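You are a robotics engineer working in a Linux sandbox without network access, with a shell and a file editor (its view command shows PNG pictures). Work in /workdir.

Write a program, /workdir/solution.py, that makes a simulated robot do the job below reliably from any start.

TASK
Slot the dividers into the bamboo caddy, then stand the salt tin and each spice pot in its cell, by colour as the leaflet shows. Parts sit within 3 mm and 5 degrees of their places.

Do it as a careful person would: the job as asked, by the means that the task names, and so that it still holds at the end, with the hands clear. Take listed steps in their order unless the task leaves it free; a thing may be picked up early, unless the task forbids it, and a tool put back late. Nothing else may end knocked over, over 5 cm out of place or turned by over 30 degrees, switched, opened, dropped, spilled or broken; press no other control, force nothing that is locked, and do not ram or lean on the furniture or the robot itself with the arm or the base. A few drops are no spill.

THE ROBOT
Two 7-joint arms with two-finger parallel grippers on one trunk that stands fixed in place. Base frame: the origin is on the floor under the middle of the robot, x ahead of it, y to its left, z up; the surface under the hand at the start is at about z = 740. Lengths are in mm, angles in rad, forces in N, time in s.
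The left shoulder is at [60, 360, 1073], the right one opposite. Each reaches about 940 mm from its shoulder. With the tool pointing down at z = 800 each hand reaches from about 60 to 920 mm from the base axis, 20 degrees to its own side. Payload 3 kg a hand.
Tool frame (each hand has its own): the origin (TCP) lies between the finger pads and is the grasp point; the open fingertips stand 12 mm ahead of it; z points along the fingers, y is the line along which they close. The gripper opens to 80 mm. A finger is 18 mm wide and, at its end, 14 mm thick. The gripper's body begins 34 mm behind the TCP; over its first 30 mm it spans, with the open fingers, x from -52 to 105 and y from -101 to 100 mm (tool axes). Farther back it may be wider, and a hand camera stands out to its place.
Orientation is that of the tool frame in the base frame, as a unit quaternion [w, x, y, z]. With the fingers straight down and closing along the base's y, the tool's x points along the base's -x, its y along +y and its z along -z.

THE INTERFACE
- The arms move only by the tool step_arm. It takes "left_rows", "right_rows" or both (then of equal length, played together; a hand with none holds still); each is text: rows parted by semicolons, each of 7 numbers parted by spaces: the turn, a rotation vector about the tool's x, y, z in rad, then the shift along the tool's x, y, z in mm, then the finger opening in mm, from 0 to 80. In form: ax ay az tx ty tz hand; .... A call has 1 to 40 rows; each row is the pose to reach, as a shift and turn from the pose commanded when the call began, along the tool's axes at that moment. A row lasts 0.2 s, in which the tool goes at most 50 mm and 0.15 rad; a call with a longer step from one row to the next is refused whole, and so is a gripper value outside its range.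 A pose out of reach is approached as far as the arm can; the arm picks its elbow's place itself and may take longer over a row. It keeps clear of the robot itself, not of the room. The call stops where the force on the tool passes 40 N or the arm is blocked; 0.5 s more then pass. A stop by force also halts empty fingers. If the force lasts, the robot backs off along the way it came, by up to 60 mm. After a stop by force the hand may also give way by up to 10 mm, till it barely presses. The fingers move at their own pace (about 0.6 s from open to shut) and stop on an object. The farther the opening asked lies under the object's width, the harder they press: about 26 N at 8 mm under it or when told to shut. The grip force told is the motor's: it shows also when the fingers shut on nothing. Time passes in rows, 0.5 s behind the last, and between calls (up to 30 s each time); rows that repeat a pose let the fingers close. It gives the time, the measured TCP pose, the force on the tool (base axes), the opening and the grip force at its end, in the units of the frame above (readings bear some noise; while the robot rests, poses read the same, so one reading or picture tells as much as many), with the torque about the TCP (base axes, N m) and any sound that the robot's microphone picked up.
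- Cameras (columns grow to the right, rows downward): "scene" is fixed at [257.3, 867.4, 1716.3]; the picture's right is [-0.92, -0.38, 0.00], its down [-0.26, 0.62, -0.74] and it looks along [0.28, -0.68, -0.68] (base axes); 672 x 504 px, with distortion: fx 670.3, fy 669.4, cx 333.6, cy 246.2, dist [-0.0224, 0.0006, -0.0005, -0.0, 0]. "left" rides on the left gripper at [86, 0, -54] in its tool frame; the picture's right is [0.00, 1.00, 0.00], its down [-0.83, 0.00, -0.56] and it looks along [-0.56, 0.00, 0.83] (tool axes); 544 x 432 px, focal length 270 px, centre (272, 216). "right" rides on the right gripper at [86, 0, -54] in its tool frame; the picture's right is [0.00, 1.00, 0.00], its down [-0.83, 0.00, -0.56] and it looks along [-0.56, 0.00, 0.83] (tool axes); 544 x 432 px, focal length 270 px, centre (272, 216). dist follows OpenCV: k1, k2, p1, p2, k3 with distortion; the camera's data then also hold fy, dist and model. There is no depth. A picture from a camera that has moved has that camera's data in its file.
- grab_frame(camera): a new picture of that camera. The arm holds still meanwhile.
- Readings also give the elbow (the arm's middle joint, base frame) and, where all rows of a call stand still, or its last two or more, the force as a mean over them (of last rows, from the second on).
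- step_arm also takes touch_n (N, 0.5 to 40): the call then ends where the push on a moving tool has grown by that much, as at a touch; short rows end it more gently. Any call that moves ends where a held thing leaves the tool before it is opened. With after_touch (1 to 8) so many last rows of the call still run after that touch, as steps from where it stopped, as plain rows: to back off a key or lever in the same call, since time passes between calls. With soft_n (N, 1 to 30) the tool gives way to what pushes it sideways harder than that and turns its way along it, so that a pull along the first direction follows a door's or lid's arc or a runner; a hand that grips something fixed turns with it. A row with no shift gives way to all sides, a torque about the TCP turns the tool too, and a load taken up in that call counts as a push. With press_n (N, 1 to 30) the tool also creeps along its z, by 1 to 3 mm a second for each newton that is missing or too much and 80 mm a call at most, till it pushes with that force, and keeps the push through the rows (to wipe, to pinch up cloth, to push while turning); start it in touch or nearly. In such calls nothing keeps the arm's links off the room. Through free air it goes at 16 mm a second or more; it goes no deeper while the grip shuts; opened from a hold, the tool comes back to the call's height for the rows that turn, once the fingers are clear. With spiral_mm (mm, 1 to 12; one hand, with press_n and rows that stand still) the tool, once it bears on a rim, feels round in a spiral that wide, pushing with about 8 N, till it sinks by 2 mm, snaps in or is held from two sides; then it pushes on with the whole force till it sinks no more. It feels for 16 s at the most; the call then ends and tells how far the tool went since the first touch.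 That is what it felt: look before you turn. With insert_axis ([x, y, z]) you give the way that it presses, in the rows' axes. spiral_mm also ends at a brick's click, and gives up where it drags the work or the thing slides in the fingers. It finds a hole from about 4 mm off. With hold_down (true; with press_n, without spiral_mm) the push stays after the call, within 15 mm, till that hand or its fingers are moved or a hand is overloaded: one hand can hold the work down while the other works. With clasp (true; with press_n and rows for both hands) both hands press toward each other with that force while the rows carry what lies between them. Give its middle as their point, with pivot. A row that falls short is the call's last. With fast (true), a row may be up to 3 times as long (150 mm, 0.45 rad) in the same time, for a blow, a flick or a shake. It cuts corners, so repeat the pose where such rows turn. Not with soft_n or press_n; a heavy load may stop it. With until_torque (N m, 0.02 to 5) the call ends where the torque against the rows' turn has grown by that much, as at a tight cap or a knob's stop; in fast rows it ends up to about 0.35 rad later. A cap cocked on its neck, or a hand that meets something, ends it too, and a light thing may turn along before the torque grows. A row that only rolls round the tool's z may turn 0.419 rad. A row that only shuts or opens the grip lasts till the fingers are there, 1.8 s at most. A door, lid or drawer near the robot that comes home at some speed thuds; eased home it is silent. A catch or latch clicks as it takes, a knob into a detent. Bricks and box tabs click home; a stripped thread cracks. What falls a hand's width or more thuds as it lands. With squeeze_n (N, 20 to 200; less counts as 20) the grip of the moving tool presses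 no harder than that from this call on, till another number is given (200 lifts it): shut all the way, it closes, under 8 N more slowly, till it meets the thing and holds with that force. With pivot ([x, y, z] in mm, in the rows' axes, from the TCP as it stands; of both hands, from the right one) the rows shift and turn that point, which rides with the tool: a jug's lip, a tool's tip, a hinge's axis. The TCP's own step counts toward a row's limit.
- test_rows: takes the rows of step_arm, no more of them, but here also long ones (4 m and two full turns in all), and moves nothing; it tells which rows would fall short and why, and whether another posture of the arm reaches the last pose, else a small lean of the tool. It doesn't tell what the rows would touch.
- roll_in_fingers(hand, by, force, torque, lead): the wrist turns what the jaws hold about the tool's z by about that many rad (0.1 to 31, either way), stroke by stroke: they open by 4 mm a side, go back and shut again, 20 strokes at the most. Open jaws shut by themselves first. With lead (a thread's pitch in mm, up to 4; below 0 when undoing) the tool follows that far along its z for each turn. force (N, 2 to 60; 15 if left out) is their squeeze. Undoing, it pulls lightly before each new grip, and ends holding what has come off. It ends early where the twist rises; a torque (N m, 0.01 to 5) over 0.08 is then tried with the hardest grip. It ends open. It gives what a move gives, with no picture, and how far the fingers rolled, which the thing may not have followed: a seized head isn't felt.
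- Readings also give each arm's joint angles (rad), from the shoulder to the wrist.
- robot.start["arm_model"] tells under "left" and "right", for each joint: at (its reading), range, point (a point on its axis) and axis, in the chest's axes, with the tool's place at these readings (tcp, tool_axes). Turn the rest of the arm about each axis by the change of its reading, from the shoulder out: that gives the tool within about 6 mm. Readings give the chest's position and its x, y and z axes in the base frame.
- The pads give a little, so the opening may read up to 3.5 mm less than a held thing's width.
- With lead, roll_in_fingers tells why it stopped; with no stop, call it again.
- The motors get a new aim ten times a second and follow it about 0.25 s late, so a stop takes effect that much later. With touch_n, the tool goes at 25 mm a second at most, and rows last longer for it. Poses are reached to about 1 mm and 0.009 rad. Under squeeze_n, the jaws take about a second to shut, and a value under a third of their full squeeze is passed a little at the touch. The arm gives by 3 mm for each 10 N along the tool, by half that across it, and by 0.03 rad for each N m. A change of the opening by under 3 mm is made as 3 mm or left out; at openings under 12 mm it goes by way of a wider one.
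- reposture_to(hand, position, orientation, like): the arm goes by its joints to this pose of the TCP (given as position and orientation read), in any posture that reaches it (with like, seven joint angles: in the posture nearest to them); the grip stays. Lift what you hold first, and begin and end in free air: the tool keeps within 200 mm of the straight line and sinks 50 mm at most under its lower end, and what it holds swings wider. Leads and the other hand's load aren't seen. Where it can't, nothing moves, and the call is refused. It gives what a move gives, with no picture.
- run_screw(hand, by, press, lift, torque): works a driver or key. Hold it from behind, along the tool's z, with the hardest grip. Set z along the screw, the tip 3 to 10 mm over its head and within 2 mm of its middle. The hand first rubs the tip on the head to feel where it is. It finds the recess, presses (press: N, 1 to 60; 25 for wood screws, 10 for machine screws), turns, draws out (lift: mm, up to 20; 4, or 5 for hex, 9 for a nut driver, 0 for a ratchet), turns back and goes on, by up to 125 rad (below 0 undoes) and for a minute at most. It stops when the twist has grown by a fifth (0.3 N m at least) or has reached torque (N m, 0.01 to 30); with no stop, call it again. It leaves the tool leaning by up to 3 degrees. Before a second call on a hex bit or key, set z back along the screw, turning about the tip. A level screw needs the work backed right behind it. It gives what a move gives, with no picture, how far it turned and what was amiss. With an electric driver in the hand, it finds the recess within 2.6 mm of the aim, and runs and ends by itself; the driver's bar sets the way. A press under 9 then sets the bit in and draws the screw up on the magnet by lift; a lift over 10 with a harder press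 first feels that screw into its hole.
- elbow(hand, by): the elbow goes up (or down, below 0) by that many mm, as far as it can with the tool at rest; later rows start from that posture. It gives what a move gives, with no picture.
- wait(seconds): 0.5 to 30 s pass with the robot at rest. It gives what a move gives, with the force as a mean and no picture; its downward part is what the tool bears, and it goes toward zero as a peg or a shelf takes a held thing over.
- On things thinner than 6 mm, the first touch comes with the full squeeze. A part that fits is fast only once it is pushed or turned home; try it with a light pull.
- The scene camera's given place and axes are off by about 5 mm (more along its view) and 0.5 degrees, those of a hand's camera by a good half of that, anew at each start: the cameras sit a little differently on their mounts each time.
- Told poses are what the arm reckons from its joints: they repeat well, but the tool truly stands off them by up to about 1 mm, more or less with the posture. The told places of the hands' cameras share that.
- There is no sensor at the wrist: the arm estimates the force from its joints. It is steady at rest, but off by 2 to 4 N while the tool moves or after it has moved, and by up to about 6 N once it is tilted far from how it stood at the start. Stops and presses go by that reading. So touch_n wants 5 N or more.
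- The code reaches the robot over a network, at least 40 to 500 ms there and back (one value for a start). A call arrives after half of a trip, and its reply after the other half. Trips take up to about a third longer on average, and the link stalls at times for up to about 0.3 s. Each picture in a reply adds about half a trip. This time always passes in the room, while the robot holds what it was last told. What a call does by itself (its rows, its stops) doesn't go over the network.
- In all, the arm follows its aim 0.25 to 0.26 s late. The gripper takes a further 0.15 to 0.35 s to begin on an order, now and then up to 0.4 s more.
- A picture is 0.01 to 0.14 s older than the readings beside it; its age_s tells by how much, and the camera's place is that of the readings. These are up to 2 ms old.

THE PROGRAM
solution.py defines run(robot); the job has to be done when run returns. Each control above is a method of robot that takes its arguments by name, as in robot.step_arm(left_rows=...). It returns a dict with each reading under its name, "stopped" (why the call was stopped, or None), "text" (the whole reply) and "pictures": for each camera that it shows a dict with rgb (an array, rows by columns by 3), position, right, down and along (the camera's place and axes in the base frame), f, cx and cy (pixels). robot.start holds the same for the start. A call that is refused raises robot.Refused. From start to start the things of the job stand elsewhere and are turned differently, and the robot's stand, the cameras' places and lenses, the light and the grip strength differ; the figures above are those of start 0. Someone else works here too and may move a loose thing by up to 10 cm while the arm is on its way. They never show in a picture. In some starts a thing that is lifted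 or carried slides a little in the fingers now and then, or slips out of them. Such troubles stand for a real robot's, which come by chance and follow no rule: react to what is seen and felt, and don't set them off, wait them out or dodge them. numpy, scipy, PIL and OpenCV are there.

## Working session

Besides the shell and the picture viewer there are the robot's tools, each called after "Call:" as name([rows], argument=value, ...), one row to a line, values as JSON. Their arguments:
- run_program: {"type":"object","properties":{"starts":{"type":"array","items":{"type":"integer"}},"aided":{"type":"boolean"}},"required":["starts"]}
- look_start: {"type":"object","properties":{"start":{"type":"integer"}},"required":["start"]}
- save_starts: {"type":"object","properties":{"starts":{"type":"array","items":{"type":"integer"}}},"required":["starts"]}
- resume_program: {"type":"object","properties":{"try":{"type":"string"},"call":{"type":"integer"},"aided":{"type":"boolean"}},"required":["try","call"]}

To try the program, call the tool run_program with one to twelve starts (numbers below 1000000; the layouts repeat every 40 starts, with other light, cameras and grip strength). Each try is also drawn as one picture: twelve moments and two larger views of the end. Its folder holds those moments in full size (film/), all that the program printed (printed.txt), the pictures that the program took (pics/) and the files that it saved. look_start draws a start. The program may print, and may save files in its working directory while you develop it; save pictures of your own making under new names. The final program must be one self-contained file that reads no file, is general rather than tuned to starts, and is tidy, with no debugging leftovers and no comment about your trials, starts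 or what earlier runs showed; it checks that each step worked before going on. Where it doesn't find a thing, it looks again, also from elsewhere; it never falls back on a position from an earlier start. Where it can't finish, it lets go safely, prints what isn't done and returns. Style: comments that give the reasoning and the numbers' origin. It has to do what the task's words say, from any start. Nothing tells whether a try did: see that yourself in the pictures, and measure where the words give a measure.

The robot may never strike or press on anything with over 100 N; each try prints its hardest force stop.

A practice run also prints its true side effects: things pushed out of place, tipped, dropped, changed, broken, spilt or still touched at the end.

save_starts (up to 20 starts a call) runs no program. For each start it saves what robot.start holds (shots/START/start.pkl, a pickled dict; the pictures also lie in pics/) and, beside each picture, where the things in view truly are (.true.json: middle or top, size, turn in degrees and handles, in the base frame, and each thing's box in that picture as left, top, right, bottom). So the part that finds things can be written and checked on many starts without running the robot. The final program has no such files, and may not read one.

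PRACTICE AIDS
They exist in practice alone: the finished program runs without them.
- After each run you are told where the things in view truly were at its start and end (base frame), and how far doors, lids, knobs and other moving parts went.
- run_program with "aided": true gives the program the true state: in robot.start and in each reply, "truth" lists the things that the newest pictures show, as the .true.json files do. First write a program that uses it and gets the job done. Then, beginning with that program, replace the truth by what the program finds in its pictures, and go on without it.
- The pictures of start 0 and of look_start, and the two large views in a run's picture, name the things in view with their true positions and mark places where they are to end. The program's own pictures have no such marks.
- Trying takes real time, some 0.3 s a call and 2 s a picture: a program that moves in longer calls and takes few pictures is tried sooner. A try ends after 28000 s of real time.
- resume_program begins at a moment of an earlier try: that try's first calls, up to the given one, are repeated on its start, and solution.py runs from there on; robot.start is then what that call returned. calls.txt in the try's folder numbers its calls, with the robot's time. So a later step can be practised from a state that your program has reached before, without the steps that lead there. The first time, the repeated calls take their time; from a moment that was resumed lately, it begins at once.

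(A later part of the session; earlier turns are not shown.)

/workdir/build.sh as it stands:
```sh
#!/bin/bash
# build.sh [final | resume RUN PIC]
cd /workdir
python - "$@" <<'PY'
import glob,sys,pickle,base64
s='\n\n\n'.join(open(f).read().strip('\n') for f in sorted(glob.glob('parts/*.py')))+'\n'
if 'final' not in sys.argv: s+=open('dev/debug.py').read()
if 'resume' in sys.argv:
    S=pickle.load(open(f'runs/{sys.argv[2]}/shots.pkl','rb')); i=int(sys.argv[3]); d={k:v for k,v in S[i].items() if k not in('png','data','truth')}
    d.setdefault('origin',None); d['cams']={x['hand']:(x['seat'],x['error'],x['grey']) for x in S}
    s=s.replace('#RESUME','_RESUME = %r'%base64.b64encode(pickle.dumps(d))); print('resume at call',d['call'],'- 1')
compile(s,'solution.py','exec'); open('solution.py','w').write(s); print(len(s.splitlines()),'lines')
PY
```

```bash
cd /workdir && cat dev/debug.py dev/x1.py dev/x2.py dev/ed.py dev/l.sh dev/show.py; ls runs | tail -40
```

```text
# ---------------- development logging (not part of the final program) ----------------
import pickle as _pickle, time as _time, traceback as _traceback
np.set_printoptions(precision=2, suppress=True, linewidth=220)
_LOG = open("log.txt", "w")
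_SHOTS, _STATE = [], {"calls": 0, "t": 0, "truth": None, "job": None, "depth": 0}
_print = print


def _log(*a):
    _print(*a, file=_LOG, flush=True)


def print(*a):
    if not any(isinstance(x, str) and x in ("off by", "groove") for x in a):
        _print(*a)
    _log("PRINT", *a)


class _Spy:
    def __init__(self, robot):
        self._r, self.start, self.Refused = robot, robot.start, robot.Refused

    def __getattr__(self, name):
        def call(**kw):
            _STATE["calls"] += 1
            rep = getattr(self._r, name)(**kw)
            _STATE["t"] = rep.get("t", _STATE["t"])
            if name == "grab_frame":
                _STATE["truth"] = rep.get("truth")
            elif name == "step_arm":
                h = "left" if "left_rows" in kw else "right"
                rows = kw[h + "_rows"].split(";")
                _log(f"  #{_STATE['calls']} t{rep['t']} {h[0]} n{len(rows)} last[{' '.join('%.3g' % round(float(v), 3) for v in rows[-1].split())}]",
                     {k: v for k, v in kw.items() if "rows" not in k} or "", rep[h + "_position"], "w", rep[h + "_grip_width"], "F", rep[h + "_contact_force"], "q[" + " ".join("%.1f" % q for q in rep[h + "_joint angles"]) + "]",
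                     "STOP " + rep["stopped"][:400] if rep["stopped"] else "", *[f"{k[:22]}={v}" for k, v in rep.items() if k not in self.start and k != "truth" and "allow" not in k and "mean force" not in k])
            else:
                _log(f"  #{_STATE['calls']} {name}", rep.get("text", "")[:300].replace("\n", " | "))
            return rep
        return call


_look = Arm.look


def _look_logged(self):
    p = _look(self)
    job = _STATE["job"]
    p.index = len(_SHOTS)
    _SHOTS.append(dict(data={k: v for k, v in p.data.items() if k != "rgb"}, png=cv2.imencode(".png", np.asarray(p.data["rgb"]))[1], hand=self.hand,
                       width=self.width, seat=self.camera.told_seat, error=self.camera.error, grey=self.camera.grey, truth=_STATE["truth"],
                       load=self.load and self.load.name, held=self.held, call=_STATE["calls"], bare=job.bench.bare, origin=self.load and self.load.origin,
                       things={t.name: (t.place, t.seated) for t in job.bench.things}))
    extra = ""
    if self.load and _STATE["truth"]:
        c = apply(p.tool @ self.held, self.load.kind.shape.centre)
        t = min(_STATE["truth"], key=lambda t: np.linalg.norm(c - t["centre"]))
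        extra = f"held {t['name']}: true-believed (tool axes) {(t['centre'] - c) @ p.tool[:3, :3]} tilt {t['tilt']}"
    _log(f"  #{_STATE['calls']} PIC {p.index} {self.hand} {extra}")
    return p


Arm.look = _look_logged
_fit, _search = fit, search
_NAMES = {id(k.shape): n for n, k in dict(caddy=CADDY, long=LONG, cross=CROSS, short=SHORT, pot=POT, tin=TIN, leaflet=LEAFLET).items()}
_NAMES.update({id(caddy_with(n)): "caddy" for n in range(5)})


def _err(shape, place):
    if not _STATE["truth"]:
        return ""
    c = apply(place, shape.centre)
    t = min(_STATE["truth"], key=lambda t: np.linalg.norm(c - t["centre"]) + 99 * (_NAMES[id(shape)] not in t["name"]))
    return f"err {c - t['centre']} dyaw {(np.degrees(yaw_of(place)) - t['yaw'] + 90) % 180 - 90:.1f}"


def fit(shape, colour, guess, pictures, *a, **k):
    r = _fit(shape, colour, guess, pictures, *a, **k)
    if not _STATE["depth"]:
        d = twist(inverse(guess) @ r.place)
        _log(f"     fit {_NAMES.get(id(shape))} {colour} pics{[getattr(p, 'index', -1) for p in pictures]} S{r.support:.2f} n{r.count} moved {d[:3]} {np.degrees(d[3:])} {_err(shape, r.place)}",
             f"seat {twist(pictures[0].camera.error) * (1, 1, 1, 57.3, 57.3, 57.3)}" if k.get("calibrate") else "")
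    return r


def search(kind, colour, pictures, *a, **k):
    _STATE["depth"] += 1
    t0 = _time.time()
    r = _search(kind, colour, pictures, *a, **k)
    _STATE["depth"] -= 1
    _log(f"     search {_NAMES[id(kind.shape)]} {colour} pics{[getattr(p, 'index', -1) for p in pictures]} {_time.time() - t0:.1f}s",
         r and f"L{r.likeness:.2f} S{r.support:.2f} n{r.count} lean {np.degrees(lean_of(r.place)):.0f} at {r.place[:3, 3]} {np.degrees(yaw_of(r.place)):.0f}")
    return r


def _trace(name):
    inner = getattr(Job, name)

    def outer(self, *a, **k):
        _STATE["job"] = self
        _log(name.upper(), *[getattr(x, "name", getattr(x, "hand", "")) for x in a])
        try:
            r = inner(self, *a, **k)
            if name == "watch":
                h = a[0].load.kind.shape.size[0] / 2
                _log("   ENDS", apply(inverse(a[0].load.seat) @ r, [(-h, 0, 0), (h, 0, 0)]).ravel() - (0, 0, 40, 0, 0, 40))
            return r
        finally:
            pass
    setattr(Job, name, outer)


for _name in list(vars(Job)):
    if callable(getattr(Job, _name)) and _name[0] != "_" and _name not in (
            "other", "tall", "look", "go", "way", "park", "take_turn", "views", "rise", "measure_load", "tool_for", "side_view", "stopovers", "persist", "lower", "advance", "work", "finish"):
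        _trace(_name)
_run = run
_RESUME = None
_MODEL = {'left': {'at': [0.07767, -0.05568, 0.12514, 2.16613, 0.0082, 1.03009, 0.19722], 'range': [[-2.86234, 2.86234], [-1.72788, 1.72788], [-2.86234, 2.86234], [0.10472, 3.03687], [-2.86234, 2.86234], [-0.57596, 3.12414], [-3.64774, 2.07694]]}, 'right': {'at': [0.22881, -0.25168, 0.14888, 2.36649, 0.04311, 1.02398, 0.35046], 'range': [[-2.86234, 2.86234], [-1.72788, 1.72788], [-2.86234, 2.86234], [0.10472, 3.03687], [-2.86234, 2.86234], [-0.57596, 3.12414], [-3.64774, 2.07694]]}}
#RESUME
if _RESUME:
    import base64 as _b64
    _init = Job.__init__

    def _init2(self, robot):
        _init(self, robot)
        s = _pickle.loads(_b64.b64decode(_RESUME))
        _STATE["job"] = self
        for pot, cell in zip(self.bench.pots, POT_CELLS):
            pot.seat = seat_at(*cell)
        for t in self.bench.things:
            t.place, t.seated = s["things"][t.name]
        self.bench.bare = s.get("bare") or [on_table(*c) for c in sorted(itertools.product(range(420, 700, 35), range(-140, 141, 35)), key=lambda xy: np.hypot(xy[0] - 540, xy[1]))]
        for arm in self.arms:
            arm.camera.told_seat, arm.camera.error, arm.camera.grey = s["cams"][arm.hand]
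            arm.opening = min(arm.width, 80.0)
            if arm.hand == s["hand"]:
                self.active = arm
                if s["load"]:
                    arm.load, arm.held, arm.opening = next(t for t in self.bench.things if t.name == s["load"]), s["held"], 0.0
                    arm.load.origin, arm.span, arm.bite = s["origin"], arm.load.kind.width, 6.1
        self.surveyed = True
        self.bench.dividers[0].origin = np.eye(4)
    Job.__init__ = _init2
    _arm_init = Arm.__init__

    def _arm_init2(self, robot, hand):
        robot.start.setdefault("pictures", {}).setdefault(hand, dict(position=(0, 0, 0), right=(1, 0, 0), down=(0, 1, 0), along=(0, 0, 1)))
        robot.start.setdefault("arm_model", _MODEL)
        _arm_init(self, robot, hand)
    Arm.__init__ = _arm_init2


def run(robot):
    t0 = _time.time()
    try:
        _run(_Spy(robot))
    except Exception:
        _log(_traceback.format_exc())
        _print("CRASH", _traceback.format_exc().splitlines()[-1])
    finally:
        _pickle.dump(_SHOTS, open("shots.pkl", "wb"))
        _print(f"[{_STATE['calls']} calls, {len(_SHOTS)} pictures, robot {_STATE['t']} s, real {_time.time() - t0:.0f} s]")

def run(robot):
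    import pickle, random
    job = Job(robot); rnd = random.Random(int(robot.start["left_position"][0] * 10))
    def truth():
        return [t for t in robot.grab_frame(camera="scene")["truth"] if "divider" in t["name"] and "holder" not in t["name"]]
    T = [t for t in robot.start["truth"] if "divider" in t["name"] and "holder" not in t["name"]]
    arm = job.arms[0 if T[0]["centre"][1] > 0 else 1]
    job.take_turn(arm)
    for t0 in T:
        kind = dict(long=LONG, cross=CROSS, short=SHORT)[t0["name"].split()[0]]
        t = t0
        for n in range(3):
            place = pose((t["centre"][0], t["centre"][1], t["centre"][2] - 20), (0, 0, np.radians(t["yaw"])))
            plan = plan_carry([arm], kind, place, place, [(TABLE, np.eye(4))])
            if not plan: break
            tool = place @ plan[1].tool
            arm.opening = 30
            job.go(arm, lifted(arm, tool)); arm.move(shifted(tool, (0, 0, 40)))
            if arm.feel_down(tool[2, 3]) > 3: job.rise(arm); break
            arm.set_grip(0)
            h = rnd.uniform(45, 115)
            arm.follow(arm.line(arm.aim, shifted(arm.aim, (0, 0, h)), 15) + [shifted(arm.aim, (0, 0, h))])
            arm.set_grip(12); arm.set_grip(12)
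            job.rise(arm); job.park(arm)
            now = [u for u in truth() if u["name"] == t0["name"]]
            if not now: print("lost"); break
            u = min(now, key=lambda u: np.linalg.norm(np.array(u["centre"]) - t["centre"]) + 99 * any(o is not t0 and o["centre"] == u["centre"] for o in T))
            print(t0["name"][:5], f"h{h:.0f}", np.round(np.array(u["centre"]) - t["centre"])[:2], u["centre"][2], "tilt", u["tilt"], "dyaw", round(u["yaw"] - t["yaw"]))
            t = u
            if u["tilt"] > 3: break
    hold = np.mean([t["centre"] for t in T], axis=0)
    arm.opening = 80
    job.views(arm, hold, np.radians((20, -70)) * arm.side, 260)

def run(robot):
    import re
    job = Job(robot)
    def repo(arm, goal, like=None):
        try:
            kw = dict(like=like) if like is not None else {}
            arm._read(robot.reposture_to(hand=arm.hand, position=goal[:3, 3].tolist(), orientation=np.roll(Rotation.from_matrix(goal[:3, :3]).as_quat(), 1).tolist(), **kw))
            arm.aim = arm.tool
            return True
        except robot.Refused as r:
            print("refused", r); return False
    for A in job.arms[:1]:
        B = job.other(A)
        for up in (1, -1):
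            job.park(B); job.park(A)
            z = np.array([0, -A.side, 0.]); y = np.array([0, 0, up * 1.])
            T = np.eye(4); T[:3, :3] = np.array([np.cross(y, z), y, z]).T; T[:3, 3] = (560, 30 * A.side, 985)
            if not repo(A, T, A.easy_posture): continue
            A.set_grip(40)
            print(A.hand, up, "q", A.joints.round(2), "err", apart(A.tool, T).round(3))
            for pa, pb, cam in ((0, 0, 0), (20, 0, 0), (20, 30, 0), (20, 30, 1), (20, 40, 1)):
                # divider frame: x toward B's end, z up; A at x=0
                L = -(T @ pose(turn=(0, np.radians(pa), 0)))[:3, 0]
                if L @ z < -1e-6: L = -(T @ pose(turn=(0, -np.radians(pa), 0)))[:3, 0]
                N = z - (z @ L) * L; N /= np.linalg.norm(N)
                mid = T[:3, 3] + 10 * N
                yaw = np.arctan2(L[1], L[0])
                def tb(dx):
                    base = hand_pose(mid + dx * L + (0, 0, 10), yaw, np.radians(pb))
                    return base @ pose(turn=(0, 0, np.pi * (1 - cam)))
                B.opening = 30
                try:
                    job.go(B, shifted(tb(170), (0, 0, 60))); B.move(tb(170))
                except Trouble as t:
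                    print(pa, pb, cam, t); continue
                ds = np.arange(165, 9, -5)
                text = robot.test_rows(**B.rows([tb(d) for d in ds]))["text"]
                m = re.search(r"\(row (\d+): ([^;]*);", text)
                d = ds[int(m[1]) - 1] + 5 if m else ds[-1]
                print(pa, pb, "camera toward A" if tb(d)[:3, 0] @ L < 0 else "camera away", "lean", (tb(d)[:3, 2] @ L).round(2), "least dx", d, m and m[2], "my gap",
                      round(clearance([(hand_shape(30), tb(d))], [(hand_shape(40), T)], 90)), "fingers", round(clearance([(fingers_shape(30), tb(d))], [(fingers_shape(40), T)], 90)))
                B.move(shifted(tb(170), (0, 0, 60)))
            job.park(B)
            repo(A, hand_pose((450, 400 * A.side, HIGH_Z)), A.easy_posture)
def sub(f,a,b):
    f='/workdir/parts/'+f if '/' not in f else f
    s=open(f).read(); assert s.count(a)==1,(f,s.count(a),a); open(f,'w').write(s.replace(a,b))
def between(f,a,z,b):
    f='/workdir/parts/'+f if '/' not in f else f
    s=open(f).read(); i=s.index(a); j=s.index(z,i+1) if z else len(s); open(f,'w').write(s[:i]+b+s[j:])
#!/bin/bash
# l.sh RUN FROM TO : lines of the log
sed -n "$2,$3p" /workdir/runs/$1/log.txt | sed -e 's/  */ /g' -e 's/\[ /[/g' -e "s/{'touch_n': \([0-9.]*\)}/T\1/" -e 's/stopped in row/row/' -e 's/; the commanded.*//' -e 's/true-believed (tool axes)/d/' -e 's/stops so far.*//' -e 's/: the force on the tool changed by.*/ touch/' | cut -c1-${W:-170}
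# show.py RUN idx... : montage of the program's pictures with the believed poses drawn in
exec(open('/workdir/dev/vis.py').read().replace('[1-3]*','[0-9]*'))
KINDS={t.name:t for t in Bench().things}
def load(run):
    S=pickle.load(open(glob.glob(f'/workdir/runs/{run}')[0]+'/shots.pkl','rb')); return S
def pic(S,i,final=True):
    s=S[i]; c=Camera(s['seat']); c.grey=s['grey']
    c.error=[x for x in S if x['hand']==s['hand']][-1]['error'] if final else s['error']
    p=Picture(dict(s['data'],rgb=cv2.imdecode(s['png'],1)),c,s['width']); p.index=i; return p
def items(S,i):
    s=S[i]; it=[(KINDS[n].kind.shape,pl) for n,(pl,_) in s['things'].items() if pl is not None and n in KINDS]
    if s['load']: it.append((KINDS[s['load']].kind.shape,pic(S,i).tool@s['held']))
    return it
if __name__=='__main__':
    S=load(sys.argv[1]); a=[x for x in sys.argv[2:] if x.isdigit()]; plain='plain' in sys.argv
    k=2 if len(a)<=2 else 1
    ims=[]
    for i in map(int,a):
        im=draw(pic(S,i),[] if plain else items(S,i),k); cv2.putText(im,str(i),(5,425*k),0,.7,(255,255,0),2); ims.append(im)
    mont(ims,min(3,len(ims)) if k==1 else 1 if len(ims)==1 else 2,'/workdir/pics/m.png')
010_start2
011_start1
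011_start2
011_start3
011_start32
011_start5
011_start8
012_start3
012_start32
012_start5
012_start8
013_start0
013_start15
013_start32
013_start38
014_start38
015_start15
016_start15
017_start15
018_start15
019_start15
020_start0
020_start10
020_start11
020_start12
020_start13
020_start14
020_start30
020_start38
020_start4
020_start6
020_start7
020_start9
021_start14
022_start14
023_start1
023_start2
023_start3
023_start5
024_start1
```

```bash
cd /workdir && ./build.sh && cp -r parts dev/parts_025
```

```text
1806 lines
```

Call:
run_program(starts=[30,1,2,3,5,8,15,32,16,17,18,19], aided=true)

```text
start 30: the program ran to its end; ended at 658 s after 330 calls; force stops 0; side effects: none; picture: runs/025_start30/film.png
truly, at the start (base frame, mm): bamboo caddy middle [794.0, 107.0, 763.0], turned -113.0 degrees; long divider middle [755.0, 417.0, 768.0], turned -14.0 degrees; cross divider middle [696.0, 386.0, 768.0], turned -14.0 degrees; cross divider middle [684.0, 342.0, 768.0], turned -14.0 degrees; short divider middle [819.0, 332.0, 768.0], turned -14.0 degrees; paprika pot middle [575.0, -230.0, 783.0], turned -119.0 degrees; turmeric pot middle [852.0, -95.0, 783.0], turned -92.0 degrees; oregano pot middle [823.0, -220.0, 783.0], turned 26.0 degrees; cumin pot middle [502.0, -47.0, 783.0], turned 79.0 degrees; pepper pot middle [742.0, -133.0, 783.0], turned -70.0 degrees; juniper pot middle [609.0, -110.0, 783.0], turned 62.0 degrees; sea salt tin middle [583.0, 51.0, 781.0], turned 38.0 degrees; pulp strainer middle [695.0, -330.0, 755.0], turned -90.0 degrees; drip dish middle [655.0, -475.0, 749.0], turned -90.0 degrees; divider holder middle [744.0, 374.0, 749.0], turned -104.0 degrees; spouted juice bowl middle [816.0,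 -421.0, 762.0], turned -102.0 degrees
truly, at the end (base frame, mm): bamboo caddy middle [774.0, 107.0, 763.0], turned -112.0 degrees; long divider middle [774.0, 107.0, 766.0], turned -112.0 degrees; cross divider middle [796.0, 162.0, 766.0], turned -22.0 degrees; cross divider middle [751.0, 52.0, 766.0], turned -22.0 degrees; short divider middle [747.0, 118.0, 766.0], turned -22.0 degrees; paprika pot middle [780.0, 201.0, 789.0], turned -77.0 degrees; turmeric pot middle [758.0, 146.0, 789.0], turned -130.0 degrees; oregano pot middle [735.0, 91.0, 789.0], turned -23.0 degrees; cumin pot middle [712.0, 35.0, 789.0], turned 98.0 degrees; pepper pot middle [836.0, 178.0, 789.0], turned 10.0 degrees; juniper pot middle [768.0, 12.0, 789.0], turned 46.0 degrees; sea salt tin middle [801.0, 95.0, 787.0], turned 68.0 degrees; drip dish middle [655.0, -475.0, 749.0], turned -90.0 degrees
Trying again: the leaflet cannot be read.
Done.
[330 calls, 105 pictures, robot 658.2 s, real 1360 s]

start 1: the program ran to its end; ended at 564 s after 287 calls; force stops 0; side effects: none; picture: runs/025_start1/film.png
truly, at the start (base frame, mm): bamboo caddy middle [680.0, 121.0, 763.0], turned 101.0 degrees; long divider middle [639.0, 437.0, 768.0], turned -14.0 degrees; cross divider middle [579.0, 406.0, 768.0], turned -14.0 degrees; cross divider middle [569.0, 362.0, 768.0], turned -14.0 degrees; short divider middle [703.0, 352.0, 768.0], turned -14.0 degrees; paprika pot middle [631.0, -161.0, 783.0], turned -94.0 degrees; turmeric pot middle [777.0, -83.0, 783.0], turned -118.0 degrees; oregano pot middle [760.0, -177.0, 783.0], turned -173.0 degrees; cumin pot middle [468.0, 2.0, 783.0], turned -166.0 degrees; pepper pot middle [601.0, -58.0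, 783.0], turned -91.0 degrees; juniper pot middle [537.0, -159.0, 783.0], turned -163.0 degrees; sea salt tin middle [475.0, 149.0, 781.0], turned -133.0 degrees; pulp strainer middle [595.0, -330.0, 755.0], turned -90.0 degrees; divider holder middle [628.0, 393.0, 749.0], turned -104.0 degrees
truly, at the end (base frame, mm): bamboo caddy middle [681.0, 122.0, 763.0], turned 101.0 degrees; long divider middle [681.0, 122.0, 766.0], turned -79.0 degrees; cross divider middle [669.0, 181.0, 766.0], turned 11.0 degrees; cross divider middle [693.0, 63.0, 766.0], turned 11.0 degrees; short divider middle [710.0, 127.0, 766.0], turned -169.0 degrees; paprika pot middle [728.0, 40.0, 789.0], turned -21.0 degrees; turmeric pot middle [716.0, 98.0, 789.0], turned -144.0 degrees; oregano pot middle [705.0, 157.0, 789.0], turned 175.0 degrees; cumin pot middle [693.0, 215.0, 789.0], turned -116.0 degrees; pepper pot middle [669.0, 29.0, 789.0], turned -83.0 degrees; juniper pot middle [634.0, 205.0, 789.0], turned -150.0 degrees; sea salt tin middle [652.0, 116.0, 787.0], turned -79.0 degrees; drip dish middle [555.0, -475.0, 749.0], turned -90.0 degrees; pulp strainer middle [595.0, -330.0, 755.0], turned -90.0 degrees; divider holder middle [628.0, 394.0, 749.0], turned -104.0 degrees
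Done.
[287 calls, 92 pictures, robot 563.9 s, real 1209 s]

start 2: the program ran to its end; ended at 581 s after 328 calls; force stops 0; side effects: none; picture: runs/025_start2/film.png
truly, at the start (base frame, mm): bamboo caddy middle [655.0, 88.0, 763.0], turned -88.0 degrees; long divider middle [634.0, 359.0, 768.0], turned -7.0 degrees; cross divider middle [579.0, 320.0, 768.0], turned -7.0 degrees; cross divider middle [573.0, 276.0, 768.0], turned -7.0 degrees; short divider middle [708.0, 282.0, 768.0], turned -7.0 degrees; paprika pot middle [499.0, -209.0, 783.0], turned 162.0 degrees; turmeric pot middle [735.0, -146.0, 783.0], turned -78.0 degrees; oregano pot middle [750.0, -309.0, 783.0], turned 73.0 degrees; cumin pot middle [501.0, -44.0, 783.0], turned -177.0 degrees; pepper pot middle [663.0, -133.0, 783.0], turned -86.0 degrees; juniper pot middle [574.0, -135.0, 783.0], turned -100.0 degrees; sea salt tin middle [495.0, 42.0, 781.0], turned 180.0 degrees; pulp strainer middle [595.0, -380.0, 755.0], turned -90.0 degrees; divider holder middle [628.0, 314.0, 749.0], turned -97.0 degrees; drip dish middle [555.0, -525.0, 749.0], turned -90.0 degrees; spouted juice bowl middle [716.0, -471.0, 762.0], turned -102.0 degrees
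truly, at the end (base frame, mm): bamboo caddy middle [654.0, 86.0, 763.0], turned -88.0 degrees; long divider middle [654.0, 86.0, 766.0], turned -88.0 degrees; cross divider middle [657.0, 26.0, 766.0], turned 2.0 degrees; cross divider middle [652.0, 146.0, 766.0], turned 2.0 degrees; short divider middle [626.0, 85.0, 766.0], turned 2.0 degrees; paprika pot middle [622.0, 175.0, 789.0], turned -128.0 degrees; turmeric pot middle [624.0, 115.0, 789.0], turned -103.0 degrees; oregano pot middle [624.0, 55.0, 789.0], turned 177.0 degrees; cumin pot middle [627.0, -4.0, 789.0], turned 143.0 degrees; pepper pot middle [682.0, 178.0, 789.0], turned -112.0 degrees; juniper pot middle [688.0, -3.0, 789.0], turned -102.0 degrees; sea salt tin middle [684.0, 87.0, 787.0], turned 92.0 degrees; drip dish middle [555.0, -525.0, 749.0], turned -90.0 degrees; pulp strainer middle [595.0, -380.0, 755.0], turned -90.0 degrees; divider holder middle [628.0, 313.0, 749.0], turned -97.0 degrees
Trying again: the left cross divider has caught on the rim.
Trying again: the green pot is not where it was.
Done.
[328 calls, 103 pictures, robot 580.8 s, real 1299 s]

start 3: the program ran to its end; ended at 552 s after 297 calls; force stops 0; side effects: none; picture: runs/025_start3/film.png
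truly, at the start (base frame, mm): bamboo caddy middle [664.0, 116.0, 763.0], turned -88.0 degrees; long divider middle [626.0, 397.0, 768.0], turned -4.0 degrees; cross divider middle [573.0, 356.0, 768.0], turned -4.0 degrees; cross divider middle [570.0, 311.0, 768.0], turned -4.0 degrees; short divider middle [705.0, 324.0, 768.0], turned -4.0 degrees; paprika pot middle [610.0, -186.0, 783.0], turned -66.0 degrees; turmeric pot middle [744.0, -122.0, 783.0], turned 2.0 degrees; oregano pot middle [799.0, -219.0, 783.0], turned 20.0 degrees; cumin pot middle [536.0, 1.0, 783.0], turned -103.0 degrees; pepper pot middle [627.0, -98.0, 783.0], turned -129.0 degrees; juniper pot middle [384.0, -2.0, 783.0], turned -106.0 degrees; sea salt tin middle [537.0, 171.0, 781.0], turned -108.0 degrees; divider holder middle [623.0, 352.0, 749.0], turned -94.0 degrees; pulp strainer middle [595.0, -330.0, 755.0], turned -90.0 degrees; spouted juice bowl middle [716.0, -421.0, 762.0], turned -102.0 degrees; leaflet middle [892.0, 154.0, 873.0], turned -92.0 degrees
truly, at the end (base frame, mm): bamboo caddy middle [664.0, 116.0, 763.0], turned -88.0 degrees; long divider middle [665.0, 116.0, 766.0], turned -88.0 degrees; paprika pot middle [631.0, 205.0, 789.0], turned -124.0 degrees; turmeric pot middle [634.0, 146.0, 789.0], turned -31.0 degrees; oregano pot middle [636.0, 85.0, 789.0], turned -5.0 degrees; cumin pot middle [637.0, 26.0, 789.0], turned -144.0 degrees; juniper pot middle [697.0, 27.0, 789.0], turned -104.0 degrees; sea salt tin middle [694.0, 117.0, 787.0], turned -88.0 degrees; drip dish middle [555.0, -475.0, 749.0], turned -90.0 degrees; pulp strainer middle [595.0, -330.0, 755.0], turned -90.0 degrees; divider holder middle [624.0, 353.0, 749.0], turned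 -94.0 degrees
Trying again: the red pot is not where it was.
Done.
[297 calls, 95 pictures, robot 551.6 s, real 1181 s]

start 5: the program ran to its end; ended at 550 s after 288 calls; force stops 0; side effects: none; picture: runs/025_start5/film.png
truly, at the start (base frame, mm): bamboo caddy middle [781.0, 8.0, 763.0], turned -89.0 degrees; long divider middle [708.0, 287.0, 768.0], turned 14.0 degrees; cross divider middle [670.0, 232.0, 768.0], turned 14.0 degrees; cross divider middle [681.0, 188.0, 768.0], turned 14.0 degrees; short divider middle [805.0, 242.0, 768.0], turned 14.0 degrees; paprika pot middle [646.0, -283.0, 783.0], turned 140.0 degrees; turmeric pot middle [786.0, -183.0, 783.0], turned -105.0 degrees; oregano pot middle [773.0, -324.0, 783.0], turned 49.0 degrees; cumin pot middle [638.0, -68.0, 783.0], turned 52.0 degrees; pepper pot middle [685.0, -195.0, 783.0], turned -67.0 degrees; juniper pot middle [475.0, -47.0, 783.0], turned -83.0 degrees; sea salt tin middle [475.0, 49.0, 781.0], turned 22.0 degrees; divider holder middle [719.0, 244.0, 749.0], turned -76.0 degrees; pulp strainer middle [645.0, -430.0, 755.0], turned -90.0 degrees
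truly, at the end (base frame, mm): bamboo caddy middle [782.0, 8.0, 763.0], turned -89.0 degrees; long divider middle [782.0, 8.0, 766.0], turned 91.0 degrees; cross divider middle [781.0, 68.0, 766.0], turned 1.0 degrees; cross divider middle [783.0, -52.0, 766.0], turned -179.0 degrees; short divider middle [753.0, 8.0, 766.0], turned 2.0 degrees; paprika pot middle [750.0, 97.0, 789.0], turned 95.0 degrees; turmeric pot middle [752.0, 37.0, 789.0], turned -127.0 degrees; oregano pot middle [752.0, -23.0, 789.0], turned 157.0 degrees; cumin pot middle [755.0, -83.0, 789.0], turned 21.0 degrees; pepper pot middle [810.0, 99.0, 789.0], turned -103.0 degrees; juniper pot middle [814.0, -81.0, 789.0], turned -83.0 degrees; sea salt tin middle [812.0, 9.0, 787.0], turned 91.0 degrees; pulp strainer middle [645.0, -430.0, 755.0], turned -90.0 degrees; drip dish middle [605.0, -575.0, 749.0], turned -90.0 degrees
Done.
[288 calls, 92 pictures, robot 549.9 s, real 1223 s]

start 8: the program ran to its end; ended at 651 s after 330 calls; force stops 0; side effects: none; picture: runs/025_start8/film.png
truly, at the start (base frame, mm): bamboo caddy middle [757.0, 177.0, 763.0], turned -84.0 degrees; long divider middle [674.0, 480.0, 768.0], turned -29.0 degrees; cross divider middle [609.0, 465.0, 768.0], turned -29.0 degrees; cross divider middle [587.0, 426.0, 768.0], turned -29.0 degrees; short divider middle [714.0, 381.0, 768.0], turned -29.0 degrees; paprika pot middle [742.0, -114.0, 783.0], turned -102.0 degrees; turmeric pot middle [819.0, -43.0, 783.0], turned -101.0 degrees; oregano pot middle [837.0, -181.0, 783.0], turned 144.0 degrees; cumin pot middle [623.0, 175.0, 783.0], turned 155.0 degrees; pepper pot middle [658.0, -39.0, 783.0], turned -91.0 degrees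; juniper pot middle [570.0, -118.0, 783.0], turned -147.0 degrees; sea salt tin middle [463.0, 232.0, 781.0], turned -18.0 degrees; divider holder middle [652.0, 441.0, 749.0], turned -119.0 degrees; pulp strainer middle [645.0, -280.0, 755.0], turned -90.0 degrees; drip dish middle [605.0, -425.0, 749.0], turned -90.0 degrees; spouted juice bowl middle [766.0, -371.0, 762.0], turned -102.0 degrees
truly, at the end (base frame, mm): bamboo caddy middle [757.0, 177.0, 763.0], turned -84.0 degrees; long divider middle [757.0, 177.0, 766.0], turned -84.0 degrees; cross divider middle [763.0, 117.0, 766.0], turned 6.0 degrees; cross divider middle [751.0, 237.0, 766.0], turned 6.0 degrees; short divider middle [728.0, 174.0, 766.0], turned 5.0 degrees; paprika pot middle [719.0, 263.0, 789.0], turned -86.0 degrees; turmeric pot middle [725.0, 203.0, 789.0], turned -102.0 degrees; oregano pot middle [730.0, 143.0, 789.0], turned 119.0 degrees; cumin pot middle [736.0, 83.0, 789.0], turned 173.0 degrees; pepper pot middle [778.0, 270.0, 789.0], turned -92.0 degrees; juniper pot middle [795.0, 90.0, 789.0], turned -129.0 degrees; sea salt tin middle [787.0, 180.0, 787.0], turned -84.0 degrees; drip dish middle [605.0, -425.0, 749.0], turned -90.0 degrees; divider holder middle [653.0, 442.0, 749.0], turned -119.0 degrees
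Trying again: the left arm did not arrive: stopped in row 5 (left hand): the held thing left the tool; the commanded pose is now the measured one.
Trying again: the short divider is stuck 18 mm over its seat.
Done.
[330 calls, 104 pictures, robot 650.7 s, real 1464 s]

start 15: the program ran to its end; ended at 570 s after 315 calls; force stops 0; side effects: none; picture: runs/025_start15/film.png
truly, at the start (base frame, mm): bamboo caddy middle [794.0, 46.0, 763.0], turned -93.0 degrees; long divider middle [761.0, 345.0, 768.0], turned -11.0 degrees; cross divider middle [703.0, 311.0, 768.0], turned -11.0 degrees; cross divider middle [695.0, 267.0, 768.0], turned -11.0 degrees; short divider middle [830.0, 264.0, 768.0], turned -11.0 degrees; paprika pot middle [579.0, -290.0, 783.0], turned 49.0 degrees; turmeric pot middle [839.0, -186.0, 783.0], turned -68.0 degrees; oregano pot middle [793.0, -312.0, 783.0], turned -13.0 degrees; cumin pot middle [541.0, -107.0, 783.0], turned -49.0 degrees; pepper pot middle [741.0, -146.0, 783.0], turned 126.0 degrees; juniper pot middle [651.0, -181.0, 783.0], turned 144.0 degrees; sea salt tin middle [650.0, 96.0, 781.0], turned 103.0 degrees; divider holder middle [752.0, 301.0, 749.0], turned -101.0 degrees; pulp strainer middle [695.0, -430.0, 755.0], turned -90.0 degrees
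truly, at the end (base frame, mm): bamboo caddy middle [773.0, 45.0, 763.0], turned -93.0 degrees; long divider middle [773.0, 45.0, 766.0], turned -93.0 degrees; cross divider middle [777.0, 105.0, 766.0], turned 177.0 degrees; cross divider middle [771.0, -15.0, 766.0], turned -3.0 degrees; short divider middle [744.0, 46.0, 766.0], turned -3.0 degrees; paprika pot middle [748.0, 137.0, 789.0], turned 76.0 degrees; turmeric pot middle [746.0, 77.0, 789.0], turned -59.0 degrees; oregano pot middle [742.0, 17.0, 789.0], turned 81.0 degrees; cumin pot middle [739.0, -44.0, 789.0], turned -84.0 degrees; pepper pot middle [808.0, 134.0, 789.0], turned 74.0 degrees; juniper pot middle [799.0, -45.0, 789.0], turned 159.0 degrees; sea salt tin middle [803.0, 43.0, 787.0], turned 88.0 degrees
Trying again: the left arm did not arrive: stopped in row 9 (left hand): the held thing left the tool; the commanded pose is now the measured one.
Done.
[315 calls, 99 pictures, robot 569.9 s, real 1230 s]

start 32: the program ran to its end; ended at 611 s after 310 calls; force stops 0; side effects: none; picture: runs/025_start32/film.png
truly, at the start (base frame, mm): bamboo caddy middle [811.0, 19.0, 763.0], turned -86.0 degrees; long divider middle [767.0, 321.0, 768.0], turned -2.0 degrees; cross divider middle [716.0, 277.0, 768.0], turned -2.0 degrees; cross divider middle [715.0, 232.0, 768.0], turned -2.0 degrees; short divider middle [849.0, 251.0, 768.0], turned -2.0 degrees; paprika pot middle [628.0, -317.0, 783.0], turned 5.0 degrees; turmeric pot middle [840.0, -170.0, 783.0], turned -20.0 degrees; oregano pot middle [816.0, -359.0, 783.0], turned -79.0 degrees; cumin pot middle [539.0, 19.0, 783.0], turned 156.0 degrees; pepper pot middle [730.0, -201.0, 783.0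], turned -88.0 degrees; juniper pot middle [611.0, -183.0, 783.0], turned -178.0 degrees; sea salt tin middle [606.0, 113.0, 781.0], turned -165.0 degrees; divider holder middle [766.0, 276.0, 749.0], turned -92.0 degrees; pulp strainer middle [695.0, -430.0, 755.0], turned -90.0 degrees; drip dish middle [655.0, -575.0, 749.0], turned -90.0 degrees
truly, at the end (base frame, mm): bamboo caddy middle [793.0, 21.0, 763.0], turned -86.0 degrees; long divider middle [793.0, 21.0, 766.0], turned -86.0 degrees; cross divider middle [797.0, -39.0, 766.0], turned 4.0 degrees; cross divider middle [789.0, 81.0, 766.0], turned -176.0 degrees; short divider middle [764.0, 18.0, 766.0], turned 4.0 degrees; paprika pot middle [757.0, 108.0, 789.0], turned -40.0 degrees; turmeric pot middle [761.0, 49.0, 789.0], turned -6.0 degrees; oregano pot middle [766.0, -11.0, 789.0], turned -86.0 degrees; cumin pot middle [769.0, -71.0, 789.0], turned 121.0 degrees; pepper pot middle [816.0, 113.0, 789.0], turned -124.0 degrees; juniper pot middle [829.0, -67.0, 789.0], turned -172.0 degrees; sea salt tin middle [823.0, 21.0, 787.0], turned 93.0 degrees
Done.
[310 calls, 95 pictures, robot 610.4 s, real 1319 s]

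start 16: the program ran to its end; ended at 636 s after 285 calls; force stops 0; side effects: none; picture: runs/025_start16/film.png
truly, at the start (base frame, mm): bamboo caddy middle [719.0, 112.0, 763.0], turned -109.0 degrees; long divider middle [695.0, 422.0, 768.0], turned 7.0 degrees; cross divider middle [651.0, 371.0, 768.0], turned 7.0 degrees; cross divider middle [657.0, 327.0, 768.0], turned 7.0 degrees; short divider middle [786.0, 366.0, 768.0], turned 7.0 degrees; paprika pot middle [679.0, -186.0, 783.0], turned -60.0 degrees; turmeric pot middle [783.0, -93.0, 783.0], turned -103.0 degrees; oregano pot middle [794.0, -192.0, 783.0], turned -145.0 degrees; cumin pot middle [512.0, 17.0, 783.0], turned -79.0 degrees; pepper pot middle [677.0, -81.0, 783.0], turned -87.0 degrees; juniper pot middle [549.0, -78.0, 783.0], turned 6.0 degrees; sea salt tin middle [505.0, 178.0, 781.0], turned 180.0 degrees; pulp strainer middle [645.0, -330.0, 755.0], turned -90.0 degrees; divider holder middle [701.0, 377.0, 749.0], turned -83.0 degrees; spouted juice bowl middle [766.0, -421.0, 762.0], turned -102.0 degrees; drip dish middle [605.0, -475.0, 749.0], turned -90.0 degrees
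truly, at the end (base frame, mm): bamboo caddy middle [719.0, 110.0, 763.0], turned -109.0 degrees; long divider middle [719.0, 110.0, 766.0], turned -109.0 degrees; cross divider middle [699.0, 53.0, 766.0], turned -19.0 degrees; cross divider middle [738.0, 166.0, 766.0], turned -19.0 degrees; short divider middle [691.0, 119.0, 766.0], turned -19.0 degrees; paprika pot middle [718.0, 206.0, 789.0], turned -59.0 degrees; turmeric pot middle [700.0, 148.0, 789.0], turned -152.0 degrees; oregano pot middle [680.0, 91.0, 789.0], turned -64.0 degrees; cumin pot middle [661.0, 34.0, 789.0], turned -59.0 degrees; pepper pot middle [776.0, 186.0, 789.0], turned -106.0 degrees; juniper pot middle [718.0, 15.0, 789.0], turned 1.0 degrees; sea salt tin middle [747.0, 100.0, 787.0], turned 71.0 degrees; drip dish middle [605.0, -475.0, 749.0], turned -90.0 degrees; pulp strainer middle [645.0, -330.0, 755.0], turned -90.0 degrees
Done.
[285 calls, 92 pictures, robot 635.3 s, real 1379 s]

start 17: the program ran to its end; ended at 616 s after 342 calls; force stops 0; side effects: none; picture: runs/025_start17/film.png
truly, at the start (base frame, mm): bamboo caddy middle [763.0, 165.0, 763.0], turned -91.0 degrees; long divider middle [743.0, 444.0, 768.0], turned 1.0 degrees; cross divider middle [695.0, 398.0, 768.0], turned 1.0 degrees; cross divider middle [696.0, 353.0, 768.0], turned 1.0 degrees; short divider middle [828.0, 380.0, 768.0], turned 1.0 degrees; paprika pot middle [735.0, -170.0, 783.0], turned -82.0 degrees; turmeric pot middle [828.0, -59.0, 783.0], turned -16.0 degrees; oregano pot middle [855.0, -203.0, 783.0], turned 119.0 degrees; cumin pot middle [571.0, 17.0, 783.0], turned 4.0 degrees; pepper pot middle [751.0, -90.0, 783.0], turned -84.0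 degrees; juniper pot middle [635.0, -175.0, 783.0], turned 118.0 degrees; sea salt tin middle [569.0, 165.0, 781.0], turned 140.0 degrees; pulp strainer middle [695.0, -330.0, 755.0], turned -90.0 degrees; divider holder middle [744.0, 400.0, 749.0], turned -89.0 degrees; drip dish middle [655.0, -475.0, 749.0], turned -90.0 degrees; spouted juice bowl middle [816.0, -421.0, 762.0], turned -102.0 degrees
truly, at the end (base frame, mm): bamboo caddy middle [764.0, 166.0, 763.0], turned -91.0 degrees; long divider middle [764.0, 165.0, 766.0], turned -91.0 degrees; cross divider middle [765.0, 225.0, 766.0], turned -1.0 degrees; cross divider middle [763.0, 105.0, 766.0], turned -1.0 degrees; short divider middle [736.0, 166.0, 766.0], turned -1.0 degrees; paprika pot middle [736.0, 256.0, 789.0], turned -63.0 degrees; turmeric pot middle [736.0, 196.0, 789.0], turned -36.0 degrees; oregano pot middle [734.0, 136.0, 789.0], turned 107.0 degrees; cumin pot middle [733.0, 76.0, 789.0], turned 32.0 degrees; pepper pot middle [796.0, 255.0, 789.0], turned -113.0 degrees; juniper pot middle [793.0, 75.0, 789.0], turned 116.0 degrees; sea salt tin middle [795.0, 165.0, 787.0], turned 89.0 degrees; drip dish middle [655.0, -475.0, 749.0], turned -90.0 degrees
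Trying again: the right cross divider has caught on the rim.
Trying again: the salt tin is not where it was.
Trying again: the green pot is not where it was.
Trying again: the green pot is not where it was.
Trying again: the green pot is not where it was.
Done.
[342 calls, 113 pictures, robot 616.0 s, real 1346 s]

start 18: the program ran to its end; ended at 558 s after 293 calls; force stops 0; side effects: none; picture: runs/025_start18/film.png
truly, at the start (base frame, mm): bamboo caddy middle [705.0, 15.0, 763.0], turned -91.0 degrees; long divider middle [636.0, 340.0, 768.0], turned 6.0 degrees; cross divider middle [591.0, 290.0, 768.0], turned 6.0 degrees; cross divider middle [596.0, 245.0, 768.0], turned 6.0 degrees; short divider middle [726.0, 283.0, 768.0], turned 6.0 degrees; paprika pot middle [564.0, -236.0, 783.0], turned -109.0 degrees; turmeric pot middle [757.0, -162.0, 783.0], turned -98.0 degrees; oregano pot middle [654.0, -275.0, 783.0], turned -64.0 degrees; cumin pot middle [557.0, -117.0, 783.0], turned -64.0 degrees; pepper pot middle [646.0, -168.0, 783.0], turned -45.0 degrees; juniper pot middle [448.0, -183.0, 783.0], turned 7.0 degrees; sea salt tin middle [513.0, 22.0, 781.0], turned 178.0 degrees; divider holder middle [641.0, 296.0, 749.0], turned -84.0 degrees; pulp strainer middle [595.0, -430.0, 755.0], turned -90.0 degrees; drip dish middle [555.0, -575.0, 749.0], turned -90.0 degrees
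truly, at the end (base frame, mm): bamboo caddy middle [705.0, 15.0, 763.0], turned -91.0 degrees; long divider middle [705.0, 15.0, 766.0], turned -91.0 degrees; cross divider middle [704.0, -45.0, 766.0], turned -1.0 degrees; cross divider middle [707.0, 75.0, 766.0], turned -1.0 degrees; short divider middle [677.0, 16.0, 766.0], turned -1.0 degrees; paprika pot middle [677.0, 107.0, 789.0], turned -7.0 degrees; turmeric pot middle [676.0, 46.0, 789.0], turned -124.0 degrees; oregano pot middle [674.0, -14.0, 789.0], turned -84.0 degrees; cumin pot middle [674.0, -74.0, 789.0], turned -92.0 degrees; pepper pot middle [737.0, 105.0, 789.0], turned -47.0 degrees; juniper pot middle [733.0, -75.0, 789.0], turned 32.0 degrees; sea salt tin middle [735.0, 14.0, 787.0], turned 89.0 degrees; pulp strainer middle [595.0, -430.0, 755.0], turned -90.0 degrees; drip dish middle [555.0, -575.0, 749.0], turned -90.0 degrees; divider holder middle [641.0, 297.0, 749.0], turned -84.0 degrees
Trying again: the black pot is not where it was.
Done.
[293 calls, 95 pictures, robot 558.0 s, real 1221 s]

start 19: the program ran to its end; ended at 330 s after 149 calls; force stops 0; side effects: none; picture: runs/025_start19/film.png
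truly, at the start (base frame, mm): bamboo caddy middle [719.0, 47.0, 763.0], turned -80.0 degrees; long divider middle [682.0, 344.0, 768.0], turned -10.0 degrees; cross divider middle [625.0, 308.0, 768.0], turned -10.0 degrees; cross divider middle [617.0, 264.0, 768.0], turned -10.0 degrees; short divider middle [752.0, 263.0, 768.0], turned -10.0 degrees; paprika pot middle [566.0, -260.0, 783.0], turned -49.0 degrees; turmeric pot middle [734.0, -156.0, 783.0], turned 83.0 degrees; oregano pot middle [834.0, -265.0, 783.0], turned -155.0 degrees; cumin pot middle [474.0, -41.0, 783.0], turned -18.0 degrees; pepper pot middle [582.0, -159.0, 783.0], turned -100.0 degrees; juniper pot middle [467.0, -136.0, 783.0], turned 61.0 degrees; sea salt tin middle [545.0, 70.0, 781.0], turned -74.0 degrees; pulp strainer middle [595.0, -430.0, 755.0], turned -90.0 degrees; divider holder middle [674.0, 299.0, 749.0], turned -100.0 degrees; spouted juice bowl middle [716.0, -521.0, 762.0], turned -102.0 degrees; drip dish middle [555.0, -575.0, 749.0], turned -90.0 degrees
truly, at the end (base frame, mm): bamboo caddy middle [719.0, 47.0, 763.0], turned -80.0 degrees; long divider middle [719.0, 47.0, 766.0], turned -80.0 degrees; cross divider middle [710.0, 106.0, 766.0], turned 10.0 degrees; cross divider middle [603.0, 293.0, 761.0], turned -11.0 degrees; short divider middle [752.0, 263.0, 768.0], turned -10.0 degrees; paprika pot middle [566.0, -260.0, 783.0], turned -49.0 degrees; turmeric pot middle [734.0, -156.0, 783.0], turned 83.0 degrees; oregano pot middle [834.0, -265.0, 783.0], turned -155.0 degrees; cumin pot middle [474.0, -41.0, 783.0], turned -18.0 degrees; pepper pot middle [582.0, -159.0, 783.0], turned -100.0 degrees; juniper pot middle [467.0, -136.0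, 783.0], turned 61.0 degrees; sea salt tin middle [545.0, 70.0, 781.0], turned -74.0 degrees; pulp strainer middle [595.0, -430.0, 755.0], turned -90.0 degrees; drip dish middle [555.0, -575.0, 749.0], turned -90.0 degrees
Trying again: the left arm did not arrive: stopped in row 7 (left hand): the held thing left the tool; the commanded pose is now the measured one.
Trying again: neither hand can take the right cross divider.
Trying again: neither hand can take the right cross divider.
Trying again: neither hand can take the right cross divider.
Trying again: neither hand can take the right cross divider.
Trying again: neither hand can take the right cross divider.
Trying again: neither hand can take the right cross divider.
Trying again: neither hand can take the right cross divider.
Trying again: neither hand can take the right cross divider.
Trying again: neither hand can take the right cross divider.
Not done. Not in the caddy: right cross divider, short divider, salt tin, black pot, blue pot, red pot, yellow pot, green pot, orange pot
[149 calls, 52 pictures, robot 329.4 s, real 642 s]
```

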